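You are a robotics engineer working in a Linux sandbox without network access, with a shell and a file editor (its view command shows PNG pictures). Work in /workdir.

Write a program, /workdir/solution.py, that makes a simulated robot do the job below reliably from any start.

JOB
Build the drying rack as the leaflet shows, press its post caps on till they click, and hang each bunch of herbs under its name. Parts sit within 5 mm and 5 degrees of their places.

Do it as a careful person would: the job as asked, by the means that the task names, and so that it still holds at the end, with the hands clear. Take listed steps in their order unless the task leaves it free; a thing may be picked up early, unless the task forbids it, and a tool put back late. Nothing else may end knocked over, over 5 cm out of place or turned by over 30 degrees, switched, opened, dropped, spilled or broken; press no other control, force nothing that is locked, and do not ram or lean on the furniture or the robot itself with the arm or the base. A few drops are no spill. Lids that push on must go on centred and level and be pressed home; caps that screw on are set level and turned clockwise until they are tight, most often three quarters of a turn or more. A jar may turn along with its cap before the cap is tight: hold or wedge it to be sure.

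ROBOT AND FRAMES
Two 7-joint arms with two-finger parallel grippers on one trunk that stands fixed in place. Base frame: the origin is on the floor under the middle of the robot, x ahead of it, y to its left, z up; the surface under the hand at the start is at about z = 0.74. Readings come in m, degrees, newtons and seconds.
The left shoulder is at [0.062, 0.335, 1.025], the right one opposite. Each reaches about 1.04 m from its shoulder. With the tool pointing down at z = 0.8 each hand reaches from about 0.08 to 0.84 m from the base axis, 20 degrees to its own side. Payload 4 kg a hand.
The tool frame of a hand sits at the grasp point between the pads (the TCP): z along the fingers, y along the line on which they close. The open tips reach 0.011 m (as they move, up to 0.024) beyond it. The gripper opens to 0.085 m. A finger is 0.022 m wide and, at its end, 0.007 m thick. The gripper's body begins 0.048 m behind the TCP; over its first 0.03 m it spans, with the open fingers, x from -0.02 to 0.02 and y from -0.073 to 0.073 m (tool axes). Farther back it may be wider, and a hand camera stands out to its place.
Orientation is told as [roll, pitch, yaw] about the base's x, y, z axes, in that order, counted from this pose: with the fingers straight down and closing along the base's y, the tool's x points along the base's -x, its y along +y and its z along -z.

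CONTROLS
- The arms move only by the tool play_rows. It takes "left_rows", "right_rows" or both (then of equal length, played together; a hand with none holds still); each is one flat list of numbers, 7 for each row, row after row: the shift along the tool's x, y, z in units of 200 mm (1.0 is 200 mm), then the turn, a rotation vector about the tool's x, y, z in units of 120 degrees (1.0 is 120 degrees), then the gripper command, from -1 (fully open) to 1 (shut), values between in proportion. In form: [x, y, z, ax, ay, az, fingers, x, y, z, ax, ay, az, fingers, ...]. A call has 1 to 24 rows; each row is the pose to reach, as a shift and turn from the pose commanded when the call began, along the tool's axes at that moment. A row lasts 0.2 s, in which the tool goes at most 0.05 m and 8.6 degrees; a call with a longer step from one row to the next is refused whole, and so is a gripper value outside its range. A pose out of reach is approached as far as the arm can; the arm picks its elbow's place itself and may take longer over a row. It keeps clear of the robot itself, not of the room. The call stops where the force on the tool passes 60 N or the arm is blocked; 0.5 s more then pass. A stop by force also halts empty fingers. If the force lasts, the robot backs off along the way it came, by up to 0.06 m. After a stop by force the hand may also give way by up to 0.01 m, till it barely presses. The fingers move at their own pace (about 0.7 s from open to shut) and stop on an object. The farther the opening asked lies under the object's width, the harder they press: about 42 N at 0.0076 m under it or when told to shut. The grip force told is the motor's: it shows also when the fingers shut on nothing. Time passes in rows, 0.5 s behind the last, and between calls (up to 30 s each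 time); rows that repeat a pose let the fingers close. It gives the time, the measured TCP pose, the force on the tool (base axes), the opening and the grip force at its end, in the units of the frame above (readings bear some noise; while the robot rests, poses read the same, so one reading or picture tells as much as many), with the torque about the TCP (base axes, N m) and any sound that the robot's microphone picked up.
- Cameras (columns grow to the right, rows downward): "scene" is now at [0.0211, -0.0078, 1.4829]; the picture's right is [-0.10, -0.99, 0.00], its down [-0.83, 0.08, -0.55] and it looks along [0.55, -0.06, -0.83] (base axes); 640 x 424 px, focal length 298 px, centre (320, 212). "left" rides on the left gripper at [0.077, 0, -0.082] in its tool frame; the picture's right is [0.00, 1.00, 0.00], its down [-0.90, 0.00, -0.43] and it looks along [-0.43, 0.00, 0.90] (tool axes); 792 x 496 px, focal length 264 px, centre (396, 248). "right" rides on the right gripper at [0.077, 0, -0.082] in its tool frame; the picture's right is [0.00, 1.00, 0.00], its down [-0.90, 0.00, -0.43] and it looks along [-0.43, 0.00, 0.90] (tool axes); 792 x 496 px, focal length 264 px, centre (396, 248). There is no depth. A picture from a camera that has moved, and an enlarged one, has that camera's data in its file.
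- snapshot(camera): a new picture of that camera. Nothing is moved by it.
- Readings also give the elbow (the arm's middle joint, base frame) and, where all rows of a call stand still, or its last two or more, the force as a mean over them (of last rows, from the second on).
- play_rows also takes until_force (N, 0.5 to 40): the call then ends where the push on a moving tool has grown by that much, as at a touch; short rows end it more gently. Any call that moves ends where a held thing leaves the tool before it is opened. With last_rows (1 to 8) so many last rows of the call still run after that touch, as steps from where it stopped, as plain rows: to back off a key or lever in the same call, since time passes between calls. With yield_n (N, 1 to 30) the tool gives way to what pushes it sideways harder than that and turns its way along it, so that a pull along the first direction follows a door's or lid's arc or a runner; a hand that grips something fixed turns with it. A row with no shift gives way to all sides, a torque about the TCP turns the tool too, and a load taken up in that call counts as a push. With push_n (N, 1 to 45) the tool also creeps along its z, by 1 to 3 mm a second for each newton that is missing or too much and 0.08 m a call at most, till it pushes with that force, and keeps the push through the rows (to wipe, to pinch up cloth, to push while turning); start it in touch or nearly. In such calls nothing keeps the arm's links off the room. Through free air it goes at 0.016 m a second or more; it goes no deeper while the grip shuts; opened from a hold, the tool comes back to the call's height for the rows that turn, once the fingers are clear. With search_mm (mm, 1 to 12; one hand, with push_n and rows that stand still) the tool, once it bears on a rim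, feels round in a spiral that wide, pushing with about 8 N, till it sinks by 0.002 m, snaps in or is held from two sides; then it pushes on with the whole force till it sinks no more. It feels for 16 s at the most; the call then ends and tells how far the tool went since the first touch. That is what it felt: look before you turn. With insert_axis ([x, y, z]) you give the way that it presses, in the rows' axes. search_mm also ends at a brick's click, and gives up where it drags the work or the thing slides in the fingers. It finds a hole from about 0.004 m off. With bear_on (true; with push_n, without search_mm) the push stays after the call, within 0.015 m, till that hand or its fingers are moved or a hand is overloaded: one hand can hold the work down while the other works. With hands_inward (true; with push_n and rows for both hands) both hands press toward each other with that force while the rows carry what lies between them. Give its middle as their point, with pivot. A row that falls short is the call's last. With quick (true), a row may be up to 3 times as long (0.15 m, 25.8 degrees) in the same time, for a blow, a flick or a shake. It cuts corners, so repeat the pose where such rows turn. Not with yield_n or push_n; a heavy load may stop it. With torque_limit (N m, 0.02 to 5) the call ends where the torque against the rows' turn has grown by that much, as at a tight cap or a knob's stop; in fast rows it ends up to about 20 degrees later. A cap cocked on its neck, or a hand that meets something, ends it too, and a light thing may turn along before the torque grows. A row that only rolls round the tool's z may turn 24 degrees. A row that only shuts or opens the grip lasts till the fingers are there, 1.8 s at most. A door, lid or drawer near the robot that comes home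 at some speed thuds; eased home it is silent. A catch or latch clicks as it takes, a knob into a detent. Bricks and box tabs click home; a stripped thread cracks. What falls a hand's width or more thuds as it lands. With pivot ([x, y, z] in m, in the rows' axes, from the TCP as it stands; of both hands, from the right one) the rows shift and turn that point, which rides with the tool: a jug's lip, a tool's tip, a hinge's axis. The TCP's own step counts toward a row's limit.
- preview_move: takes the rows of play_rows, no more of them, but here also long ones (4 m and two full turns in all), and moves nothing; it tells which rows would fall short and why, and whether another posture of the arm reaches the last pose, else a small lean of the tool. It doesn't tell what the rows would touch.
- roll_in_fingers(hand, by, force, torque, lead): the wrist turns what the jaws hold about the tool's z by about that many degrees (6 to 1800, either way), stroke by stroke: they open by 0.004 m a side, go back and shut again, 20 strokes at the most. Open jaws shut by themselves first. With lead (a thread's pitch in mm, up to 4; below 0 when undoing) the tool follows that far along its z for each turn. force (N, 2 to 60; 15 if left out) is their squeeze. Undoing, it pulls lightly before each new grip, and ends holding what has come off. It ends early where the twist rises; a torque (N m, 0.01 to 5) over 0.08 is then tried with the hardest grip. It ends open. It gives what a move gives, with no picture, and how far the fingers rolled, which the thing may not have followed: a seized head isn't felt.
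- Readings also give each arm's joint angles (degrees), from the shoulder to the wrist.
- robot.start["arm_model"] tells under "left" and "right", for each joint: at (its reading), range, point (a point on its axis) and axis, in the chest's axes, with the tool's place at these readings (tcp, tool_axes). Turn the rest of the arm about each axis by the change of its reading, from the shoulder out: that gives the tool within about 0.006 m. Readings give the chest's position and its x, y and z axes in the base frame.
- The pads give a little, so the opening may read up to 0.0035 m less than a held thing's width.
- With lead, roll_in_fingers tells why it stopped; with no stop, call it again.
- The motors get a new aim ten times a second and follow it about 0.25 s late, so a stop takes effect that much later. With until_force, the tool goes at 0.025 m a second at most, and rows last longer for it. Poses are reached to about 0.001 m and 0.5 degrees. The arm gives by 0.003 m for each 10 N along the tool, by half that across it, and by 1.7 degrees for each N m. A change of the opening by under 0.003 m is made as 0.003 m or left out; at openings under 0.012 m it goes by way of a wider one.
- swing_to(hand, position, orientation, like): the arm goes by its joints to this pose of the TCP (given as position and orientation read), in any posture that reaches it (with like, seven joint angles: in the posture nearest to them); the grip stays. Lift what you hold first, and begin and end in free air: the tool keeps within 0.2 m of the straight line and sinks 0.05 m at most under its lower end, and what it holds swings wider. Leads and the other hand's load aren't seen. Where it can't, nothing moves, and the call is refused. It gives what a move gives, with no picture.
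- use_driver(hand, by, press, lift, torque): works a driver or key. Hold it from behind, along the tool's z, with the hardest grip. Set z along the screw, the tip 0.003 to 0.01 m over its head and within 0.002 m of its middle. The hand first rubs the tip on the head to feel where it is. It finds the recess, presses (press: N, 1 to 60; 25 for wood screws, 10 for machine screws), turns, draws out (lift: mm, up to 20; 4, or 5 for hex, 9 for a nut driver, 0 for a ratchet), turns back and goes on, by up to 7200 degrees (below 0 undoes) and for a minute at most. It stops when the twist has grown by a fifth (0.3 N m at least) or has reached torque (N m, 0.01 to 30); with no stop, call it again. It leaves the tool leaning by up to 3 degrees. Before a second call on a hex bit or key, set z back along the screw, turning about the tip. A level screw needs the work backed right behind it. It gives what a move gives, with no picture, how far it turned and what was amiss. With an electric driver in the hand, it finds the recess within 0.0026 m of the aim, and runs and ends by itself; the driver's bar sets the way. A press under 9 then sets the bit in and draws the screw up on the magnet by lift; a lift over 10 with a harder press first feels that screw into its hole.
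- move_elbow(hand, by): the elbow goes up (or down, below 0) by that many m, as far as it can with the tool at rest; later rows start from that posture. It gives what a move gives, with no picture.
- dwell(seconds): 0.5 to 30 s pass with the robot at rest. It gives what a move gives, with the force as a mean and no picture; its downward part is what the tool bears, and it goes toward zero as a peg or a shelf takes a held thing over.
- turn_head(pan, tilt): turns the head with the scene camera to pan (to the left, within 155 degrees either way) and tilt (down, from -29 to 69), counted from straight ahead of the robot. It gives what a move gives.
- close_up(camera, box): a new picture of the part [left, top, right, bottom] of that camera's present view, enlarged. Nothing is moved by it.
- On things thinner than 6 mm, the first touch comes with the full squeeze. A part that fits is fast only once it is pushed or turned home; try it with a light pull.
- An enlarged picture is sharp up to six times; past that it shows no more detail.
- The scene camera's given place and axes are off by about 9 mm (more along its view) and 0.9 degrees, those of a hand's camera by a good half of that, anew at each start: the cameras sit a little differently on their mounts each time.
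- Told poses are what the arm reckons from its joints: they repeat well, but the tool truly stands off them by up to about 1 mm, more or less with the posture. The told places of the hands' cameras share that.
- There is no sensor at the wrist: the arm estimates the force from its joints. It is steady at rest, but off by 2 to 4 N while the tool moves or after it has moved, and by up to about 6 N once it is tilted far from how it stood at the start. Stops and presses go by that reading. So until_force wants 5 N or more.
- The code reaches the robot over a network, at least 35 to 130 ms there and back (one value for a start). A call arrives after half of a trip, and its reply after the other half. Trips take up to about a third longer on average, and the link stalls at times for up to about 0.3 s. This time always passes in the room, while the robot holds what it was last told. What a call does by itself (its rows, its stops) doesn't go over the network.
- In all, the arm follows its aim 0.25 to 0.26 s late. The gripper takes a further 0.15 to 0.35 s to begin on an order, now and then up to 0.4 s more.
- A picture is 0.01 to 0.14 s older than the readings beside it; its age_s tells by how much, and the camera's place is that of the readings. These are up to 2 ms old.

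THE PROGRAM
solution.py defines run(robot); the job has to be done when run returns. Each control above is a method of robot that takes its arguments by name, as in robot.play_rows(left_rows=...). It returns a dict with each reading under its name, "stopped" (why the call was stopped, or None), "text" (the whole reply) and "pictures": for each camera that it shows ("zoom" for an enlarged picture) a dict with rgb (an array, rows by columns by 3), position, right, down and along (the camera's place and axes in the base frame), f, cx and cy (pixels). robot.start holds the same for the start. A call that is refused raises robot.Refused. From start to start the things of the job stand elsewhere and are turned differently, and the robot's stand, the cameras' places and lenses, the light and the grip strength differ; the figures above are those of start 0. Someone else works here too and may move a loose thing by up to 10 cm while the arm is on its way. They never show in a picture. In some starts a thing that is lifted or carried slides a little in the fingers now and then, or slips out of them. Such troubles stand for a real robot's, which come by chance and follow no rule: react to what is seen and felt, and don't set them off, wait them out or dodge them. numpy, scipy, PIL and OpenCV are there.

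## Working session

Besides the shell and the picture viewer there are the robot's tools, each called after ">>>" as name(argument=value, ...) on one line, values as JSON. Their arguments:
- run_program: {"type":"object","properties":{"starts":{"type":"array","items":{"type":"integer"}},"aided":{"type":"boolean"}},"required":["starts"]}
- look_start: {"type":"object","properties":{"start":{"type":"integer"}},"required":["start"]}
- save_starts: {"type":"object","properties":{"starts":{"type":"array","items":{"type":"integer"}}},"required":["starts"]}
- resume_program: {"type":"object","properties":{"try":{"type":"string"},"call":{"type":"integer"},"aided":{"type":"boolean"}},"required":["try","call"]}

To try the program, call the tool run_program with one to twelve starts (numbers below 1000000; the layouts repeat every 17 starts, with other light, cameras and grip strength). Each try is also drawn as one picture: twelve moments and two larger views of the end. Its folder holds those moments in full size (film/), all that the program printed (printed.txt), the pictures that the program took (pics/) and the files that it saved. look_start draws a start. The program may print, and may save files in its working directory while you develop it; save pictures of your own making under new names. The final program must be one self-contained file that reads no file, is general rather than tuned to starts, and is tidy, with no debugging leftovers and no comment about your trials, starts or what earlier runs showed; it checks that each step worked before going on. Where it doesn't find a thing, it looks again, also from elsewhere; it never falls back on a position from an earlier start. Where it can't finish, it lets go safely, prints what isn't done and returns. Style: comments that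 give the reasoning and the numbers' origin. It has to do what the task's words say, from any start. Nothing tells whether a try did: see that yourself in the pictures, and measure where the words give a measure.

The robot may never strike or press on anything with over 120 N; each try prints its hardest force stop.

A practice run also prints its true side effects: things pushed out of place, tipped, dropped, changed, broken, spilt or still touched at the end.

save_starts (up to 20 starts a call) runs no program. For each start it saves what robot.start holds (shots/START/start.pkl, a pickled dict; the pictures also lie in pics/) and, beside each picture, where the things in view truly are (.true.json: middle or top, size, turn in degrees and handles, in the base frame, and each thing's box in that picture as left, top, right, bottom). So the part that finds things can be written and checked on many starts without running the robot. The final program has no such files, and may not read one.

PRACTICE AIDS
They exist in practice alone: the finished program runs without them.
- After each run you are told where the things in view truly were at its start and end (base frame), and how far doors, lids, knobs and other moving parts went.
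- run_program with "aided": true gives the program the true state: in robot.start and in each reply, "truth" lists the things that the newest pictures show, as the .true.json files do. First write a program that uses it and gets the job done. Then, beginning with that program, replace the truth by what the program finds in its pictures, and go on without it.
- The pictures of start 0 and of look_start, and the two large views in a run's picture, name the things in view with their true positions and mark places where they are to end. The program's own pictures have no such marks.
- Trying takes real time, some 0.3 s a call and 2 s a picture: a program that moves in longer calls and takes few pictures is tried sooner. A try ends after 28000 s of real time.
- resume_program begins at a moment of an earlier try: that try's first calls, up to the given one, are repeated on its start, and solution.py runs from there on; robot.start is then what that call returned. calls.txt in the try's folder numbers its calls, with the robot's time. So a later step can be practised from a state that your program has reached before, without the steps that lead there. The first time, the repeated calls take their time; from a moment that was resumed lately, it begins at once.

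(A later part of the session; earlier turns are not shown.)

```bash
cd /workdir && cat src/70_handling* src/75_site* src/76_rack*
```

```text
# ---------------------------------------------------------------- looking about, taking and laying down

class Grasp:
    """A hand's way to take a part: grip is the part's pose in the tool frame, and opening how
    wide the fingers come down."""

    def __init__(self, hand, grip, width, opening, cost):
        self.hand, self.grip, self.width, self.opening, self.cost = hand, grip, width, opening, cost

    def approach(self, T):
        tool = T @ inv(self.grip)
        return [tool @ shift(z=-0.08), tool]


class Handler:
    """Moves the hands about the table, and loose parts with them."""

    def __init__(self, robot):
        self.body = Body(robot)
        self.hands, self.bench, self.surveyed = self.body.hands, Bench(self.body), False

    def free_hands(self):
        return [hand for hand in self.hands if not hand.load]

    def park(self, hand, poses=()):
        """Takes a hand back beside its shoulder, or further out if the other is to pass near by."""
        T = hand.parks[any(np.linalg.norm((U - hand.parks[0])[:2, 3]) < 0.35 for U in poses)]
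        if apart(hand.tool, T)[0] > 0.02:
            hand.travel([T], self.bench.obstacles(arm=hand.other))

    def travel(self, hand, poses):
        """Takes a hand to the first of some poses, with the other one out of its way."""
        try:
            self.park(hand.other, poses)
        except NoWay:
            self.park(hand)
            self.park(hand.other, poses)
        hand.travel(poses, self.bench.obstacles(arm=hand.other))

    # ---- looking

    def viewpoints(self, hand, target, directions, distance, obstacles):
        """The best few poses from which a hand's camera looks at target along one of these
        directions, as (cost, hand, pose). Each direction comes with a cost of its own."""
        options = []
        for direction, cost in sorted(directions, key=lambda d: d[1]):
            if options and min(o[0] for o in options) < cost + 1.5:
                break
            right = unit(np.cross(direction, Z + 0.01 * X))
            eye = pose(target - distance * direction, np.array([right, np.cross(direction, right), direction]).T)
            for roll in (0, 90, 180, 270):
                # The target goes 10 degrees above the picture's middle, clear of the fingers.
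                tool = eye @ turn(Z, roll) @ turn(X, -10) @ inv(hand.camera.on_tool)
                if obstacles.gap(placed(hand.bulk(OPEN), tool))[0] > 0.025:
                    options.append((cost + hand.ease([tool], obstacles), hand, tool))
        return [option for option in options if np.isfinite(option[0])]

    def point_camera(self, viewpoints, alone=False):
        """Goes to the best viewpoint that a way leads to. Returns the camera, or None."""
        for _, hand, tool in sorted(viewpoints, key=lambda option: option[0])[:4]:
            try:
                if alone:
                    self.travel(hand, [tool])
                else:
                    hand.travel([tool], self.bench.obstacles(arm=hand.other))
            except NoWay:
                continue
            if not hand.load and hand.width < OPEN - 0.005:
                hand.fingers(OPEN)
            return hand.camera
        return None

    def visit(self, target, directions, distance):
        """Brings a hand's camera, a free one's if there is one, to look at target along one of these
        directions, the earlier the better. Returns the camera, or None if no hand can."""
        ranked = [(direction, 0.4 * rank) for rank, direction in enumerate(unit(directions))]
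        return self.point_camera([option for hand in self.free_hands() or self.hands
                                  for option in self.viewpoints(hand, target, ranked, distance, self.bench.obstacles())], True)

    def overlook(self, point, distance=0.33):
        """A view from above of the table about a point, or None."""
        out = unit(np.r_[point[:2], 0])
        camera = self.visit(np.r_[point[:2], self.bench.level], [lean * out - Z for lean in (0, 0.3, 0.6, 1.0)], distance)
        return camera and camera.look()

    def survey(self):
        """Finds the table and the kit. Each hand looks twice, turned half round in between, which
        shows up how its camera sits on it."""
        bench = self.bench
        bench.parts.clear()
        self.body.call("turn_head", pan=0, tilt=50)
        lo, hi = bench.sketch(self.body.scene.look())
        views = []
        for ahead, aside, up, attitude in ((0.09, 0.28, 0.33, DOWN), (0.2, 0.25, 0.32, turn(Z, 180) @ DOWN @ turn(Y, 25))):
            for hand in self.hands[::-1]:
                place = shift(lo[0] + ahead, (lo[1] + hi[1]) / 2 + aside * hand.side, TABLE + up)
                hand.travel([place @ attitude], bench.obstacles(arm=hand.other))
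                views.append(hand.camera.look())
        bench.take_stock(views)
        self.recover(views)
        bench.furnish(views)
        self.surveyed = True

    def recover(self, views=()):
        """Looks for the parts that are missing, first where one was last and then all over the table."""
        bench = self.bench
        cells = bench.plan.point(np.argwhere(bench.top))
        lo, hi = cells.min(0), cells.max(0)
        points = [lo + (hi - lo) * (u, v, 0) for u in (0.2, 0.6) for v in (0.15, 0.5, 0.85)]
        if bench.last_seen is not None:
            points = [bench.last_seen] + sorted(points, key=lambda p: np.linalg.norm(p - bench.last_seen))
        views = list(views)
        for point in points:
            if not bench.missing():
                return
            view = self.overlook(point)
            if view:
                views.append(view)
                bench.search(views[-3:], tumbled=True)
        if bench.missing():
            raise Trouble("not found: " + ", ".join(kind.name for kind in bench.missing()))

    # ---- taking

    def grasps(self, part, T, hands, onward=([],), building=False, slide=(), among=None, enough=4):
        """The best few ways to take a part that lies at T and to carry on with it: straight on
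        through the poses slide, or after a free move through any one of the lists in onward.
        among are the obstacles about it, if other than the present ones."""
        obstacles, options = among or self.bench.obstacles([part]), []
        beyond = self.bench.obstacles([part] + [p for p in self.bench.parts if p.seat and part.kind is BASE])
        for grip, width, cost in HOLDS[part.kind].grips(T, self.bench.level, building):
            for slack in (6 * MM, 3 * MM):
                grasp = Grasp(None, grip, width, width + 2 * slack, 0)
                gap = obstacles.gap(placed(hand_balls(grasp.opening), straight(grasp.approach(T), 0.01))).min()
                if gap > 3 * MM:
                    break
            if gap < 1 * MM:
                continue
            cost += 2 * max(0, 1 - gap / (8 * MM)) + (slack < 6 * MM) / 2
            before = grasp.approach(T) + [U @ inv(grip) for U in slide]
            for chain in onward:
                tools = [U @ inv(grip) for U in chain]
                loaded = tools or before[1:]
                if beyond.gap(placed(hand_balls(width + 6 * MM), straight(loaded, 0.01))).min() > 1 * MM:
                    stretches = [hand.chain.stretch(before + tools) for hand in hands]
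                    options += [(cost + 20 * max(0, stretch - 0.85), hand, grasp, before, tools, cost)
                                for hand, stretch in zip(hands, stretches) if stretch < 0.99]
        found, takes, failed = [], {}, part.tried if T is part.T else []
        for _, hand, grasp, before, tools, cost in sorted(options, key=lambda option: option[0]):
            if (hand, grasp) not in takes:
                takes[hand, grasp] = hand.ways(before, obstacles)
            first, strain = takes[hand, grasp]
            if len(first):
                second, more = hand.ways(tools, beyond) if tools else (first, strain)
                total = (strain + np.linalg.norm(first - hand.q, axis=1) / 300)[:, None] + more + cdist(first, second) / 150
                if total.size:
                    # What has failed on this part before is tried last.
                    cost += sum(1.5 + 2 * (stride(grip, grasp.grip, 0.01, 5) < 1) for other, grip in failed if other is hand)
                    cost += 2 * building * part.balked.count(hand)
                    found.append(Grasp(hand, grasp.grip, grasp.width, grasp.opening, cost + total.min()))
            if len(found) >= enough * (1 + 2 * len(failed + part.balked)):
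                break
        return sorted(found, key=lambda grasp: grasp.cost)

    def within_reach(self, part, without=(), also=()):
        """Whether a hand can take a part, without some others and with also some (boxes, pose) about it."""
        return bool(self.grasps(part, part.T, self.hands, among=self.bench.obstacles([part, *without], also=also), enough=1))

    def hemmed_in(self, mover, T):
        """The parts that can be taken now, but no longer once mover lies at T."""
        return [p for p in self.bench.near(mover.kind, T, 0.04) if p is not mover
                and not self.within_reach(p, [mover], [(mover.kind.bulk, T)]) and self.within_reach(p)]

    def check(self, hand, part):
        """Makes sure from a close picture that a part lies where it should."""
        corners = apply(part.T, part.kind.corners)
        if not self.bench.confirm(part, [hand.camera.look(np.vstack([corners - 0.015, corners + 0.015]))]):
            self.bench.lose(part)
            raise Trouble(f"the {part.kind.name} is not where it lay")

    def take(self, part, grasp, then=None):
        """Shuts the fingers on a part, with a look before and after. then are the tool's poses
        that are to follow; by default the part is lifted."""
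        hand, name = grasp.hand, part.kind.name
        part.tried.append((hand, grasp.grip))
        approach = grasp.approach(part.T)
        self.travel(hand, approach + (then or [shift(z=0.05) @ approach[-1]]))
        hand.fingers(grasp.opening)
        self.check(hand, part)
        if stride(part.T @ inv(grasp.grip), approach[-1], 0.015, 15) > 1:
            part.tried.pop()
            raise Trouble(f"the {name} does not lie as it seemed to")
        # The grip that was planned, but level and at the right height for the part as it now lies.
        grip = min((g for g, _, _ in HOLDS[part.kind].grips(part.T, self.bench.level)), key=lambda g: stride(g, grasp.grip, 0.01, 10))
        tool = part.T @ inv(grip)
        try:
            hand.follow([tool @ shift(z=-0.045), tool @ shift(z=-0.035)], 0.02)
            if hand.feel(tool[:3, 3] - hand.tool[:3, 3], 9, 3.5 * MM):
                raise Trouble(f"the fingers met something on their way to the {name}")
            hand.hone(tool, tolerance=0.6 * MM)
            hand.fingers(grasp.width - 8 * MM)  # that far under its width gives the full squeeze
            note("took", name, hand.width / MM, float(hand.read("finger_force")), hand.read("wrist_force"))  # dev
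            if not -5 * MM < hand.width - grasp.width < 3 * MM:
                raise Trouble(f"the fingers missed the {name}")
            self.check(hand, part)
        except Trouble:
            hand.fingers(max(grasp.opening, hand.width + 6 * MM) if hand.opening < grasp.opening else grasp.opening)
            hand.go(tool @ shift(z=-0.08))
            if part in self.bench.parts:
                self.check(hand, part)
            raise
        hand.load, hand.grip, hand.gripped = part, inv(hand.tool) @ part.T, hand.width
        if then is None:
            hand.go(shift(z=0.05) @ hand.tool, 0.015)

    # ---- laying down

    def free_places(self, part, keep_off):
        """Poses in which a part can lie well clear of the others and of the cells keep_off,
        those nearest to the robot's easy reach first."""
        bench, kind = self.bench, part.kind
        taken = ~bench.top | bench.covered(bench.resting([part]), 0) | keep_off
        room = (distance_transform_edt(~taken) * bench.plan.cell).astype(np.float32)
        rest = pose(-part.middle * (1, 1, 0) - bench.level * Z) @ part.T
        places = []
        for yaw in range(0, 360, 30):
            T = turn(Z, yaw) @ rest
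            least = cv2.erode(room, centred(kind, bench.plan.cell).outline(kind, T).astype(np.uint8))[::6, ::6]
            for index in np.argwhere(least > 12 * MM):
                p = bench.plan.point(6 * index, bench.level)
                cost = np.linalg.norm((p - part.middle) * (1, 1, 0)) + abs(p[0] - 0.5) + 10 * max(0, 0.03 - least[tuple(index)])
                places.append((cost, pose(p) @ T))
        return [T for _, T in sorted(places, key=lambda place: place[0])]

    def put_down(self, hand, T):
        part = hand.load
        tool = T @ inv(hand.grip)
        self.travel(hand, [shift(z=0.05) @ tool, tool])
        hand.go(shift(z=0.015) @ tool, 0.015)
        hand.feel(-0.0155 * Z, 6)
        hand.let_go()
        part.T, part.tried, part.fittings = T, [], 0
        self.check(hand, part)

    def lay_aside(self, part, onward=([],), later=0, keep_off=False):
        """Moves a part to a free place from which it can be built in by way of onward (or just
        be taken again, if that has no poses) once that many of the rack's seats are filled.
        If a neighbour leaves the fingers no room, that one is moved instead."""
        bench = self.bench
        holder = next((hand for hand in self.hands if hand.load is part), None)
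        if not holder and not self.within_reach(part):
            for other in bench.near(part.kind, part.T, 0.06):
                if other is not part and self.within_reach(part, [other]) and self.within_reach(other):
                    return self.lay_aside(other, keep_off=keep_off | bench.covered([part], 0.04))
            raise NoWay(f"no hand can get at the {part.kind.name}")
        obstacles, among = bench.obstacles(), bench.obstacles([part], also=bench.reserved[:later])
        tried, best = [], (np.inf, None, None)
        for T in self.free_places(part, keep_off):
            if any(stride(T, U, 0.06, 20) < 1 for U in tried):
                continue
            tried.append(T)
            down, grasp = [shift(z=0.05) @ T, T], None
            if holder:
                tools = [U @ inv(holder.grip) for U in down]
                clear = obstacles.gap(placed(hand_balls(holder.width + 0.01), tools)).min() > 4 * MM
                cost = holder.ease(tools, obstacles) if clear else np.inf
            else:
                grasp = next(iter(self.grasps(part, part.T, self.free_hands(), [down], enough=2)), None)
                cost = grasp.cost if grasp else np.inf
            if cost < best[0]:
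                again = self.grasps(part, T, self.hands, onward, any(onward), among=among, enough=2)
                if again and cost + again[0].cost < best[0] and not self.hemmed_in(part, T):
                    best = cost + again[0].cost, T, grasp
            # Moves that cost about 2 each are easy ones; the longer the search, the less choosy.
            if best[0] < 4.5 + len(tried) / 15 or len(tried) > 200:
                break
        cost, T, grasp = best
        if T is None:
            raise NoWay(f"there is no place to lay the {part.kind.name} aside")
        note("aside", part.kind.name, len(tried), cost, apply(T, part.kind.middle))  # dev
        if grasp:
            self.take(part, grasp)
        self.put_down(holder or grasp.hand, T)


# ---------------------------------------------------------------- where the rack is built

FACING = -90  # the heading of the rack's x when its front faces the robot


def unfitness(x, y, yaw, shoulders, margin):
    """How far a place of the base is from being fit for building, in metres; 0 if it is. With
    its fingers down a hand gets the rail over the posts up to 0.69 m from its shoulder, and with
    them level it needs 0.5 m of room before the pegs."""
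    reach = np.max([np.hypot(x - s[0], y - s[1]) for s in shoulders], axis=0)
    return (np.maximum(0, reach - 0.69 + margin) + np.maximum(0, 0.5 + margin - x)
            + np.maximum(0, np.radians(np.abs(wrap(yaw - FACING)) - 15) * 0.3 + 3 * margin))


def slide_path(bench, base, shoulders):
    """Poses along which the base can slide to a fit place, over as little as may be of the other
    parts. It is the cheapest way through a lattice of places (9 mm) and headings (5 degrees)."""
    (x, y), yaw = base.T[:2, 3], heading(base.T[:, 0])
    plan, every = bench.plan, 3
    # Costs per cell covered: the rail is soon lifted, other parts are best given a wide berth.
    rails, others = ([p for p in bench.loose() if (p.kind is RAIL) == rail] for rail in (True, False))
    touch = 1.0 * bench.covered(others, 4 * MM)
    costs = 50.0 * ~bench.top + touch + 0.005 * bench.covered(others, 0.018) + 0.002 * bench.covered(rails, 6 * MM)
    swing = wrap(FACING - yaw)
    yaws = yaw + 5 * np.arange(np.floor(min(swing, 0) / 5) - 3, np.ceil(max(swing, 0) / 5) + 4)
    start = np.rint(plan.index((x, y))).astype(int)
    rows, columns = (np.unique(np.clip(s + every * np.arange(*span), s % every, n - 1 - (n - 1 - s) % every))
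                     for s, span, n in zip(start, ((-42, 10), (-24, 25)), plan.shape))
    stamps = [centred(BASE, plan.cell).outline(BASE, turn(Z, a)).astype(np.float32) for a in yaws]
    cost, touch = (np.array([cv2.filter2D(m, -1, stamp)[np.ix_(rows, columns)] for stamp in stamps]) for m in (costs, touch))
    cost += 1 + 30 * (touch > 0.5)
    nodes = np.arange(cost.size).reshape(cost.shape)
    tails, heads, lengths = [], [], []
    for step in itertools.product((-1, 0, 1), repeat=3):
        if step > (0, 0, 0):
            a, b = (nodes[tuple(slice(max(0, s * d), n + min(0, s * d)) for d, n in zip(step, nodes.shape))].ravel() for s in (1, -1))
            tails, heads = tails + [a], heads + [b]
            lengths.append(np.linalg.norm(step) * (cost.flat[a] + cost.flat[b]) / 2)
    graph = csr_matrix((np.concatenate(lengths), (np.concatenate(tails), np.concatenate(heads))), shape=(cost.size,) * 2)
    first = nodes[np.abs(yaws - yaw).argmin(), np.searchsorted(rows, start[0]), np.searchsorted(columns, start[1])]
    total, before = dijkstra(graph, False, first, True)
    grid = np.meshgrid(yaws, x + (rows - start[0]) * plan.cell, y + (columns - start[1]) * plan.cell, indexing="ij")
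    node = np.argmin(total + 5 * cost.ravel() + 1e5 * unfitness(grid[1], grid[2], grid[0], shoulders, 0.01).ravel())
    way = [node]
    while way[-1] != first:
        way.append(before[way[-1]])
    way = np.array([g.flat[way[::-1]] for g in grid]).T
    way[1:-1] = (way[:-2] + way[1:-1] + way[2:]) / 3
    return [shift(px, py, base.T[2, 3]) @ turn(Z, a) for a, px, py in way]


class Rack:
    """The base with what has been built on it."""

    def __init__(self, bench):
        self.bench, self.seats = bench, leaflet()
        self.astray = False  # whether it may have moved since it was last seen

    @property
    def base(self):
        return self.bench.of(BASE)[0]

    @property
    def T(self):
        return self.base.T

    def built(self):
        return [p for p in self.bench.parts if p.seat]

    def open_seats(self):
        return [seat for seat in self.seats if seat not in [p.seat for p in self.bench.parts]]

    def undone(self):
        """The seats that are open, or whose cap has yet to click."""
        done = [p.seat for p in self.built() if p.clicked or p.kind is not CAP]
        return [seat for seat in self.seats if seat not in done]

    def stands_at(self, T):
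        self.base.T, self.astray = T, False
        for part in self.built():
            part.T = T @ part.seat.T
        self.reserve(T)

    def reserve(self, T):
        """Marks the room of a finished rack at T, with some to spare: the keys may push it back."""
        spare = np.array([(-8, -8, -8), (8, 20, 8)]) * MM
        self.bench.reserved = [(seat.kind.bulk + spare, T @ seat.T) for seat in self.seats]

    def ways_in(self, seat, site=None):
        """A part's course for each way round that it fits its seat."""
        site = self.T if site is None else site
        return [[site @ T @ turned for T in seat.course()] for turned in seat.turns]

    def seats_for(self, part):
        """The seats that a loose part may still take."""
        if part.kind is not BUNCH:
            return [seat for seat in self.open_seats() if seat.kind is part.kind]
        # Each label has its herb's colour. Pairing all six at once cancels how much paler the labels are.
        bunches, weights = self.bench.of(BUNCH), (0.7, 1, 2)
        unlike = cdist(np.array([b.colour for b in bunches]) * weights, self.bench.of(RAIL)[0].colour * weights, "sqeuclidean")
        return [self.seats[-6:][linear_sum_assignment(unlike)[1][bunches.index(part)]]]

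    def shapes_besides(self, kinds=(BASE, POST, SCREEN, RAIL), parts=()):
        """All that may hide these kinds of its parts, and these other parts."""
        return self.bench.shapes([p for p in [self.base] + self.built() if p.kind in kinds] + list(parts))

    def guess(self, T, mm, kinds=(BASE, POST, SCREEN, RAIL), about=None):
        """The guess that it stands level within some mm of T, going by the edges of these kinds
        of parts. With points given in about, only the edges within 70 mm of them count."""
        pieces = [(p.kind.shape, p.seat.T if p.seat else np.eye(4)) for p in [self.base] + self.built() if p.kind in kinds]
        T = pose(T[:3, 3]) @ turn(Z, heading(T[:, 0]))
        sigma = spread((mm, mm, 0.8), (0.15, 0.15, mm / 3))
        if about is None:
            return Guess(Shape.joined(pieces), T, sigma, T)
        return Guess(Shape.joined(pieces), T, sigma, T @ pose(about.mean(0)), lambda points: cdist(points, about).min(1) < 0.07)

    def holds(self, part, seat, views, cameras=None):
        """Whether these views show a part in a seat, within the job's 5 mm and 5 degrees. A bunch
        is free to swing and twist on its peg. An empty seat matches up to 0.4 of the edges by chance."""
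        home, free = self.T @ seat.T, seat.kind is BUNCH
        guess = Guess(seat.kind.shape, home, spread(2, (4, 4, 10) if free else 1.5), home)
        joint = self.guess(self.T, 1.5, seat.hosts, seat.joints)
        fit([guess, joint], [copy.copy(view) for view in views], self.shapes_besides(seat.hosts, [part]), cameras)
        off, angle = apart(joint.T @ seat.T, guess.T)
        note("holds", seat.name, guess.share, guess.shown, joint.share, untwist(inv(joint.T @ seat.T) @ guess.T) / spread(1, 1))  # dev
        show(views, [guess, joint], self.shapes_besides(seat.hosts, [part]))  # dev
        return guess.share > 0.5 and off < 4.5 * MM and angle < (15 if free else 5)

    def find(self, view):
        """Its pose in a view, or None: first near where it was, then up to 0.12 m from there. The bare
        base matches by up to 0.6 when it has moved along its length, so it has to match better;
        with screens, many edges lie between like tones and about half are found."""
        others, tries = self.shapes_besides() + self.bench.carried(), []
        sure = np.interp(len(self.built()), (0, 2, 5), (0.72, 0.55, 0.46))
        for reach, yaws, enough in ((0, (0,), sure), (0.02, (-5, 0, 5), sure), (0.12, (-16, -8, 0, 8, 16), 0.46)):
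            steps = np.arange(-reach, reach + MM, 0.02)
            for x, y, yaw in itertools.product(steps, steps, yaws):
                tries.append(self.guess(shift(x, y) @ self.T @ turn(Z, yaw), 6.0))
                fit(tries[-1:], [view], others)
            best = self.guess(max(tries, key=lambda guess: guess.score).T, 1.5)
            fit([best], [view], others)
            note("rack", reach, best.share, best.shown, untwist(inv(self.T) @ best.T) / spread(1, 1))  # dev
            show([view], [best], others)  # dev
            if best.share > enough and best.shown > 40:
                return best.T
        return None
```

```bash
cd /workdir && cat src/78_fitting*
```

```text
# ---------------------------------------------------------------- putting a part into its seat

class Fitting:
    """A held part on its way into its seat, turned one of the ways that it fits.

    The rack slides on the table at about 4 N, less than the arm can feel, and a part may turn in
    the fingers. So every step is judged from pictures that show the part and the rack together,
    in which the cameras' errors cancel. watcher is the other hand's camera, looking on from the side."""

    def __init__(self, rack, hand, seat, turned):
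        self.rack, self.hand, self.seat, self.turned, self.part = rack, hand, seat, turned, hand.load
        self.tips = apply(inv(seat.before(seat.depth) @ turned), seat.joints)  # where the part meets the rack
        self.watcher, self.drift = None, None  # drift corrects the watcher's place in its present posture

    @property
    def way(self):
        return self.rack.T[:3, :3] @ self.seat.way

    def tool(self, short):
        """The hand's pose with the part that far short of home."""
        return self.rack.T @ self.seat.before(short) @ self.turned @ inv(self.hand.grip)

    def course(self):
        return [self.rack.T @ T @ self.turned @ inv(self.hand.grip) for T in self.seat.course()]

    def offsets(self, short=0.0):
        """From each tip to where it belongs with the part that far short of home."""
        return apply(self.tool(short) @ self.hand.grip, self.tips) - apply(self.hand.tool @ self.hand.grip, self.tips)

    @property
    def short(self):
        return np.max(self.offsets() @ self.way)

    def clear(self):
        """Whether the hand stays off the rack and the other parts with the grip as it is."""
        balls = placed(hand_balls(self.hand.width + 6 * MM), straight(self.course(), 0.01))
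        return self.rack.bench.obstacles().gap(balls).min() > 0

    def ease(self):
        """What it costs the arm to go this way in; infinite if it can't."""
        return self.hand.ease(self.course(), self.rack.bench.obstacles()) if self.clear() else np.inf

    # ---- measuring

    def views(self, T):
        """Both cameras' views of the joints and of the part at T."""
        centres = np.vstack([apply(self.rack.T, self.seat.joints), apply(T, self.tips), apply(T @ inv(self.hand.grip), 0.015 * Z)])
        points = (centres[:, None] + 0.04 * np.vstack([np.eye(3), -np.eye(3)])).reshape(-1, 3)
        return [camera.look(points) for camera in (self.hand.camera, self.watcher) if camera]

    def joint(self, T, mm):
        """The guess for the rack. Its parts have play, so only those at the joint count."""
        return self.rack.guess(T, mm, self.seat.hosts, self.seat.joints)

    def eye(self):
        """The guess for the watcher's drift, which stays the same once it has been found."""
        if self.drift is None:
            return Guess(None, np.eye(4), spread(1.0, 0.15), np.eye(4))
        return Guess(None, self.drift, spread(0.3, 0.03), np.eye(4))

    def fitted(self, views, part, rack):
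        """Fits these guesses, and returns them with the watcher's."""
        eye = self.eye()
        fit([part, rack], [copy.copy(view) for view in views], self.rack.shapes_besides(self.seat.hosts), {self.watcher: eye})
        return part, rack, eye

    def measure(self, mm, pushed=0.0):
        """Finds the grip and the rack anew. The rack's place is known to some mm, unless it has
        been pushed along."""
        hand = self.hand
        joints = self.seat.joints  # dev
        views = self.views(hand.tool @ hand.grip)
        pads = hand.tool @ shift(z=0.015)
        roll = 4.0 if self.part.kind is BUNCH else 0.7  # its round neck rolls between the pads

        def held(T, slid, turned):
            return Guess(self.part.kind.shape, T, spread((slid, 0.6, slid), (roll, turned, 0.7)), pads)

        def better(a, b):
            return a.score > b.score + 1 + 0.1 * abs(b.score)

        was = hand.tool @ hand.grip
        best = self.fitted(views, held(was, 0.8, 1.0), self.joint(self.rack.T, mm))
        # The pads fix a part's place across them; along them it may have slid and turned.
        slips = [turn(Y, angle) for angle in (0, 5, -5, 10, -10, 15, -15, 20, -20)] + [pose(s * 6 * MM * axis) for s in (-1, 1) for axis in (X, Z)]
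        for slip in slips:
            other = self.fitted(views, held(pads @ slip @ inv(pads) @ was, 2.0, 2.5), self.joint(best[1].T, mm))
            best = other if better(other[0], best[0]) else best
        for moved in np.arange(0, pushed + 4 * MM, 5 * MM):
            other = self.fitted(views, held(best[0].T, 0.8, 1.0), self.joint(pose(moved * self.way) @ self.rack.T, 4.0))
            best = other if better(other[1], best[1]) else best
        part, rack, eye = self.fitted(views, held(best[0].T, 0.8, 1.0), self.joint(best[1].T, 1.0))
        note("measure", len(views), part.share, rack.share, rack.shown, untwist(inv(pads) @ part.T @ inv(was) @ pads) / spread(1, 1),  # dev
             untwist(inv(self.rack.T @ pose(joints.mean(0))) @ rack.T @ pose(joints.mean(0))) / spread(1, 1), untwist(eye.T)[:3] / MM)  # dev
        show(views, [part, rack], self.rack.shapes_besides(self.seat.hosts), self.watcher, eye)  # dev
        if part.share < 0.42:
            raise Trouble(f"the {self.part.kind.name} can't be made out in the fingers")
        hand.grip, self.drift = inv(hand.tool) @ part.T, eye.T
        if rack.share > 0.35:
            self.rack.stands_at(rack.T)
        elif rack.shown > 15 or self.short < self.seat.depth + 0.025:  # further off, the joint may be out of view
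            raise Astray("the rack is not where it stood")

    # ---- moving

    def hone(self, short):
        self.hand.hone(self.tool(short), apply(self.hand.grip, self.tips))

    def aim(self):
        """Brings the part to 4 mm before the joint, in line with it."""
        depth = self.seat.depth
        self.measure(2.0)
        for gap in (0.012, 0.004, 0.004):
            if not self.clear():
                raise Trouble(f"the {self.part.kind.name} sits too askew in the fingers")
            self.hone(depth + gap)
            self.measure(0.7)
            note("aim", gap / MM, self.offsets(depth + gap).ravel() / MM)  # dev
            if np.linalg.norm(self.offsets(depth + gap), axis=1).max() < 1 * MM:
                break
        self.hone(depth + 0.004)

    def push(self, short):
        """Pushes on till the part is that far short of home. A stop after some progress may be
        mere friction. The long way down the posts goes faster."""
        for _ in range(5):
            before = self.short
            far = before - short > 0.06
            move = self.offsets(short + 0.01 * far).mean(0) @ self.way * self.way
            stopped = self.hand.feel(move, 7, 5 * MM if far else 1.5 * MM)
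            if (not stopped and not far) or before - self.short < 2.5 * MM:
                break
        note("pushed", short / MM, self.short / MM, self.hand.read("wrist_force"))  # dev

    def reach(self, short, slack):
        """Pushes and looks till the part is within slack of that far from home, and tells whether
        it got there. Pushing 2 mm further takes up the play of the posts, where there is a stop to meet."""
        for _ in range(3):
            before = self.short
            self.push(short - 2 * MM * (not self.seat.drop))
            self.measure(0.7, pushed=(before - self.short) * (self.way[2] > -0.5))
            note("reach", short / MM, self.short / MM, self.offsets().ravel() / MM)  # dev
            if self.short < short + slack:
                return True
            if self.short > min(before - 1 * MM, self.seat.depth - 2 * MM):
                break
        return False

    def insert(self):
        """Tries once to get the part home, and tells whether it is. The first push is short, so
        that a miss shifts the rack by less than a centimetre."""
        self.aim()
        entered = self.reach(self.seat.depth - self.seat.entry, 3 * MM)
        if not entered and self.part.kind is POST:  # its foot has 0.4 mm of room, finer than one camera can tell
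            self.hand.grope(self.way)
            self.measure(1.5)
            note("groped", self.short / MM, self.offsets().ravel() / MM)  # dev
            entered = self.short < self.seat.depth - 5 * MM
        return entered and (self.short < self.seat.slack or self.reach(0, self.seat.slack))

    def withdraw(self):
        """Draws the part straight back to 15 mm before the joint."""
        self.hand.go(pose(min(0, self.offsets(self.seat.depth + 0.015).mean(0) @ self.way) * self.way) @ self.hand.tool, 0.006)

    def complete(self):
        """Gets the part home and lets it go. After a try that fails it is drawn back."""
        for _ in range(4):
            try:
                home = self.insert()
            except Trouble:
                if not self.hand.emptied:
                    self.withdraw()
                raise
            if home:
                if self.part.kind is BUNCH:
                    self.hand.go(shift(z=-self.seat.drop) @ self.hand.tool, 0.004)
                return self.hand.let_go()
            self.withdraw()
        raise Trouble(f"{self.seat.name} won't go home")

    def holds(self):
        """Whether the part has stayed in its seat without the hand."""
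        return self.rack.holds(self.part, self.seat, self.views(self.rack.T @ self.seat.T @ self.turned), {self.watcher: self.eye()})
```

```bash
cd /workdir && cat src/80_build*
```

```text
# ---------------------------------------------------------------- building

class Builder(Handler):
    """Does the leaflet's steps."""

    def __init__(self, robot):
        super().__init__(robot)
        self.rack = Rack(self.bench)
        self.sited = False
        self.roomy = None  # the rack's pose at which every loose part was last known to stay in reach

    def set_aside(self, part, site=None, keep_off=False):
        seats = self.rack.seats_for(part)
        self.lay_aside(part, self.rack.ways_in(seats[0], site), self.rack.seats.index(seats[-1]), keep_off)

    def free_both(self):
        for hand in self.hands:
            if hand.load:
                self.set_aside(hand.load)

    # ---- the base

    def find_front(self):
        """Looks for the pale lettering on the long side of the base that faces the robot more."""
        base = self.rack.base
        if base.T[:3, 1] @ base.middle < 0:
            base.T = base.T @ turn(Z, 180)
        for _ in range(2):
            camera = self.visit(apply(base.T, (0, -0.055, 0.009)), [base.T[:3, 1] - steep * Z for steep in (1, 1.7, 2.5)], 0.2)
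            if camera:
                x, z = np.meshgrid(np.arange(-45, 45, 0.5), np.arange(4, 15, 0.5))
                points = apply(base.T, np.column_stack([x.ravel(), np.full(x.size, -55), z.ravel()]) * MM)
                light = colours([camera.look(points)], points, self.bench.shapes([base]))[:, 0]
                if np.isfinite(light).mean() > 0.4:
                    contrast = np.ptp(np.nanpercentile(light, (30, 95)))
                    note("lettering", contrast)  # dev
                    base.T, base.checked = base.T @ turn(Z, 0 if contrast > 0.4 else 180), True
                    return
            base.T = base.T @ turn(Z, 180)
        raise Trouble("neither long side of the base can be seen")

    def place_base(self):
        """Slides the base to where both arms can build on it, with its front to the robot. Once
        it has been there, it is left unless it is 7 mm further off than that."""
        shoulders = [hand.chain.shoulder for hand in self.hands]
        for _ in range(12):
            base = self.rack.base
            if not base.checked:
                self.find_front()
            if unfitness(*base.T[:2, 3], heading(base.T[:, 0]), shoulders, -0.007 * self.sited) == 0:
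                self.sited = True
                return self.rack.stands_at(base.T)
            path = slide_path(self.bench, base, shoulders)
            swept = np.any([self.bench.plan.outline(BASE, T, 2 * MM) for T in straight(path, 0.01, 3)], axis=0)
            held = [hand.load for hand in self.hands if hand.load]
            in_way = [p for p in held if p.kind is not RAIL] + [p for p in self.bench.loose() if (self.bench.covered([p], 0) & swept).any()]
            in_way = in_way or self.hemmed_in(base, path[-1])
            note("path", len(path), path[-1][:2, 3], heading(path[-1][:, 0]), [p.kind.name for p in in_way])  # dev
            if in_way or not self.slide(base, path):
                if not in_way + held:
                    raise NoWay("no hand can slide the base")
                self.clear_away(min(in_way + held, key=lambda p: p.kind is RAIL), path[-1], binary_dilation(swept, iterations=3))
        raise NoWay("the base does not get to its place")

    def clear_away(self, part, site, swept):
        """Takes a part out of the base's way. The long rail seldom has a place to go before the
        posts are off the table, so one hand keeps it till then."""
        self.rack.reserve(site)
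        if part.kind is RAIL and len(self.free_hands()) == 2:
            for hand in self.hands:
                for grasp in self.grasps(part, part.T, [hand])[:1]:
                    return self.take(part, grasp)
        with suppress(NoWay):  # failing that, it will have to be moved once more
            return self.set_aside(part, site, swept)
        self.lay_aside(part, keep_off=swept)

    def slide(self, base, path):
        """Draws the base along as much of the path as one grip allows, since it is too heavy to be
        lifted by one end. Tells whether a free hand could."""
        for share in (1, 0.7, 0.45, 0.25):
            stretch = [shift(z=1 * MM) @ T for T in path[:max(2, round(share * len(path)))]]
            grasps = self.grasps(base, base.T, self.free_hands(), slide=stretch)
            if grasps:
                break
        else:
            return False
        hand, planned = grasps[0].hand, base.T
        self.take(base, grasps[0], [T @ inv(grasps[0].grip) for T in stretch])
        try:
            if apart(planned, base.T)[0] < 5 * MM:
                hand.follow([T @ inv(hand.grip) for T in stretch + [shift(z=-1 * MM) @ stretch[-1]]], 0.008, 2.0)
        finally:
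            hand.let_go()
            self.rack.stands_at(base.T)
        base.tried.clear()
        self.find_rack()
        return True

    def find_rack(self):
        """Looks at the rack from before and above."""
        target = apply(self.rack.T, (0, 0, 0.08 if self.rack.built() else 0))
        out = unit(target * (1, 1, 0))
        for slopes_down in ((1.0, 1.7, 0.6), (3.0, 0.4)):
            camera = self.visit(target, [out - steep * Z for steep in slopes_down], 0.33)
            T = camera and self.rack.find(camera.look())
            if T is not None:
                return self.rack.stands_at(T)
        if not self.rack.built():
            self.bench.lose(self.rack.base)
        raise Trouble("the rack can't be found")

    def make_room(self):
        """Moves the parts that no hand could get at once the rack stands beside them."""
        if self.roomy is not None and stride(self.roomy, self.rack.T, 0.012, 4) < 1:
            return
        roomy = self.rack.T
        for part in self.bench.loose():
            if not self.within_reach(part, also=self.bench.reserved[:self.rack.seats.index(self.rack.seats_for(part)[-1])]):
                try:
                    self.set_aside(part)
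                except NoWay:  # there may be a way once a hand is free or other parts are gone
                    roomy = None
        self.roomy = roomy

    # ---- building a part in

    def watch(self, fitting):
        """Brings the other hand's camera to a side view of the joint, if that hand is free and
        can get there. A held part slips in the plane of the pads, which is best seen face on;
        30 degrees off that, the holes show too."""
        hand, seat = fitting.hand, fitting.seat
        steps = hand.chain.trace(hand.q, straight(fitting.course() + [fitting.tool(0) @ shift(z=-0.07)]))[0][:, 0]
        obstacles = self.bench.obstacles(balls=hand.balls(steps[::2]).reshape(-1, 4))
        joints = apply(self.rack.T, seat.joints - 5 * MM * seat.way)
        holder = placed(hand_balls(hand.width), fitting.tool(seat.depth))[0]
        options = []
        for azimuth, steep in itertools.product(range(0, 360, 15), (0.2, 0.5, 0.9)):
            direction = unit(turn(Z, azimuth)[:3, 0] - steep * Z)
            eye = joints.mean(0) - 0.27 * direction
            covered = behind(holder, joints, eye).any() or any(
                hidden(shape.boxes, apply(inv(T), joints), apply(inv(T), eye)).any() for shape, T in self.bench.shapes())
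            if not covered and direction @ fitting.way > 0.1:
                off = np.degrees(np.arccos(abs(direction @ hand.tool[:3, 1])))
                options.append((direction, ((off - 30) / 20) ** 2))
        if not hand.other.load and options:
            fitting.watcher = self.point_camera(self.viewpoints(hand.other, joints.mean(0), options, 0.27, obstacles))
        note("watch", len(options), fitting.watcher and (inv(self.rack.T) @ fitting.watcher.place())[:3, 2])  # dev

    def build_in(self, fitting):
        hand, seat = fitting.hand, fitting.seat
        self.travel(hand, fitting.course())
        self.watch(fitting)
        T = fitting.watcher and self.rack.find(fitting.watcher.look())
        if T is not None and stride(self.rack.T, T, 0.008, 3) > 1:
            self.rack.stands_at(T)
            raise Trouble("the rack has been moved")
        try:
            fitting.complete()
        except Trouble:
            if hand.load and not hand.emptied:
                raise
            hand.load = None  # it may have slipped into its seat
        if not fitting.holds() and not self.sits(fitting.part, seat):
            self.bench.lose(fitting.part)
            raise Trouble(f"{seat.name} did not stay in its place")
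        fitting.part.seat = seat
        self.rack.stands_at(self.rack.T)

    def sits(self, part, seat):
        """Whether a close look of its own shows a part in a seat. It is tried from both sides of the front."""
        corners = apply(self.rack.T @ seat.T, seat.kind.corners)
        part.T = self.rack.T @ seat.T
        for side in (-1, 1):
            directions = [self.rack.T[:3, :3] @ (aside * side, 1, -steep) for steep in (0.4, 0.8) for aside in (0.4, 0.15)]
            camera = self.visit(part.middle, directions, 0.25)
            if camera and self.rack.holds(part, seat, [camera.look(np.vstack([corners - 0.05, corners + 0.05]))]):
                return True
        return False

    def press_on(self, cap):
        """Presses down a cap that stands on its post. The shut fingers bear flat on it, with their
        tips or their side, so that the rack isn't pushed sideways. Push fits take up to 30 N."""
        dome = pose(apply(self.rack.T @ cap.seat.T, CAP_HEIGHT * MM * Z))
        touches = DOWN @ shift(z=-tip_reach(0)), turn(Y, -89) @ shift(0.011, 0, 0.012 - tip_reach(0))
        courses = [[shift(z=up) @ dome @ turn(Z, yaw) @ touch for up in (0.04, -0.005)]
                   for yaw in range(0, 360, 30) for touch in touches]
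        obstacles = self.bench.obstacles([cap])
        options = [(hand.ease(course, obstacles), hand, course) for hand in self.hands for course in courses
                   if obstacles.gap(placed(hand_balls(0), course)).min() > 8 * MM]
        for _, hand, course in sorted(options, key=lambda option: option[0])[:4]:
            note("press", hand.name, _, course[0][:3, 2])  # dev
            with suppress(NoWay):
                hand.fingers(0)
                self.travel(hand, course)
                hand.hone(shift(z=0.012) @ course[-1], tolerance=1 * MM)
                cap.clicked = hand.press(-Z, 35)
                hand.go(course[0])
                break
        if not cap.clicked:
            self.find_rack()
            if not self.sits(cap, cap.seat):
                self.bench.lose(cap)
            raise Trouble(f"{cap.seat.name} has not clicked")

    def offer(self, hand, seat):
        """Builds in the part that a hand holds, or else lays it down to be taken anew."""
        part = hand.load
        if hand.other.load:
            with suppress(NoWay):  # its camera is wanted, but it can be done without
                return self.set_aside(hand.other.load)
        fitting = min((Fitting(self.rack, hand, seat, turned) for turned in seat.turns), key=Fitting.ease)
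        part.fittings += 1
        if part.fittings <= 2 and np.isfinite(fitting.ease()):
            return self.build_in(fitting)
        part.balked.append(hand)
        self.set_aside(part)

    def fetch(self, seat):
        """Takes the handiest part for a seat, or first lays one where it can be taken the right way."""
        parts = [p for p in self.bench.loose() if seat in self.rack.seats_for(p)]
        options = [(grasp, part) for part in parts
                   for grasp in self.grasps(part, part.T, self.free_hands(), self.rack.ways_in(seat), True)[:1]]
        grasp, part = min(options, key=lambda option: option[0].cost, default=(None, None))
        if grasp and len(part.tried) < 3:
            note("fill", seat.name, grasp.hand.name, grasp.cost, part.middle)  # dev
            return self.take(part, grasp)
        if len(self.free_hands()) < 2:
            return self.free_both()
        for part in sorted(parts, key=lambda p: len(p.tried)):
            with suppress(NoWay):
                return self.set_aside(part)
        raise NoWay(f"no hand can get at {seat.name}")

    def advance(self):
        """Does whatever comes next, going by how things stand."""
        for hand in self.hands:
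            if hand.emptied:
                part, hand.load = hand.load, None
                part.T = hand.tool @ hand.grip
                self.bench.lose(part)
        if not self.surveyed:
            self.survey()
        self.recover()
        if self.rack.astray:
            self.find_rack()
        seat = self.rack.undone()[0]
        if not self.rack.built():
            self.place_base()
        elif len(self.rack.built()) < 5:  # it may have been moved; a screen will cover the grips on it
            with suppress(NoWay):
                self.place_base()
        for hand in self.hands:
            if hand.load and seat in self.rack.seats_for(hand.load):
                return self.offer(hand, seat)
        if seat.kind is not POST:
            self.free_both()
        for part in self.rack.built():
            if part.seat is seat:
                return self.press_on(part)
        self.make_room()
        self.fetch(seat)

    def inspect(self):
        """Looks the finished rack over from the front. A part that this view leaves in doubt gets
        a closer look, and if it isn't there, its seat is open again."""
        target, back = apply(self.rack.T, (0, 0, 0.16)), self.rack.T[:3, 1]
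        camera = self.visit(target, [back - steep * Z for steep in (0.4, 0.7, 0.2)], 0.35)
        views = [camera.look(apply(self.rack.T, list(itertools.product((-0.17, 0.17), (-0.06, 0.06), (0, 0.3)))))] if camera else []
        T = self.rack.find(views[0]) if views else None
        if T is None:
            self.find_rack()
        else:
            self.rack.stands_at(T)
        for part in self.rack.built():
            if not self.rack.holds(part, part.seat, views) and not self.sits(part, part.seat):
                self.bench.lose(part)
                raise Trouble(f"{part.seat.name} has left its place")

    def work(self):
        """Fills the seats one by one. After a mishap the next step starts from what is then seen."""
        steps, mishap = Counter(), "the parts can't be taken the right way round"
        while True:
            checkpoint(self)  # dev
            undone = tuple(self.rack.undone())
            steps[undone[:1]] += 1
            if steps[undone[:1]] > 16:  # a seat takes two or three steps if all goes well
                raise Trouble(mishap)
            try:
                if not undone:
                    return self.inspect()
                self.advance()
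            except Trouble as trouble:
                note("TROUBLE", trouble)  # dev
                mishap = str(trouble)
                self.rack.astray |= isinstance(trouble, Astray)

    def stand_down(self):
        """Lays down whatever the hands hold, and takes them clear of the rack."""
        for hand in self.hands:
            with suppress(Trouble):
                if hand.load:
                    self.lay_aside(hand.load)
            with suppress(Trouble):
                if hand.load:  # no free place is in reach, so it goes down where it is
                    hand.feel((self.bench.level - hand.tool[2, 3]) * Z, 6, 4 * MM)
                    hand.let_go()
        for hand in self.hands + self.hands[:1]:  # the first may have to wait for the second
            with suppress(Trouble):
                self.park(hand)


def run(robot):
    builder = Builder(robot)
    try:
        builder.work()
        print("The rack is built and the herbs are hung.")
    except Trouble as trouble:
        print(f"Gave up: {trouble}. Not done: " + (", ".join(seat.name for seat in builder.rack.undone()) or "the last check") + ".")
    builder.stand_down()
```

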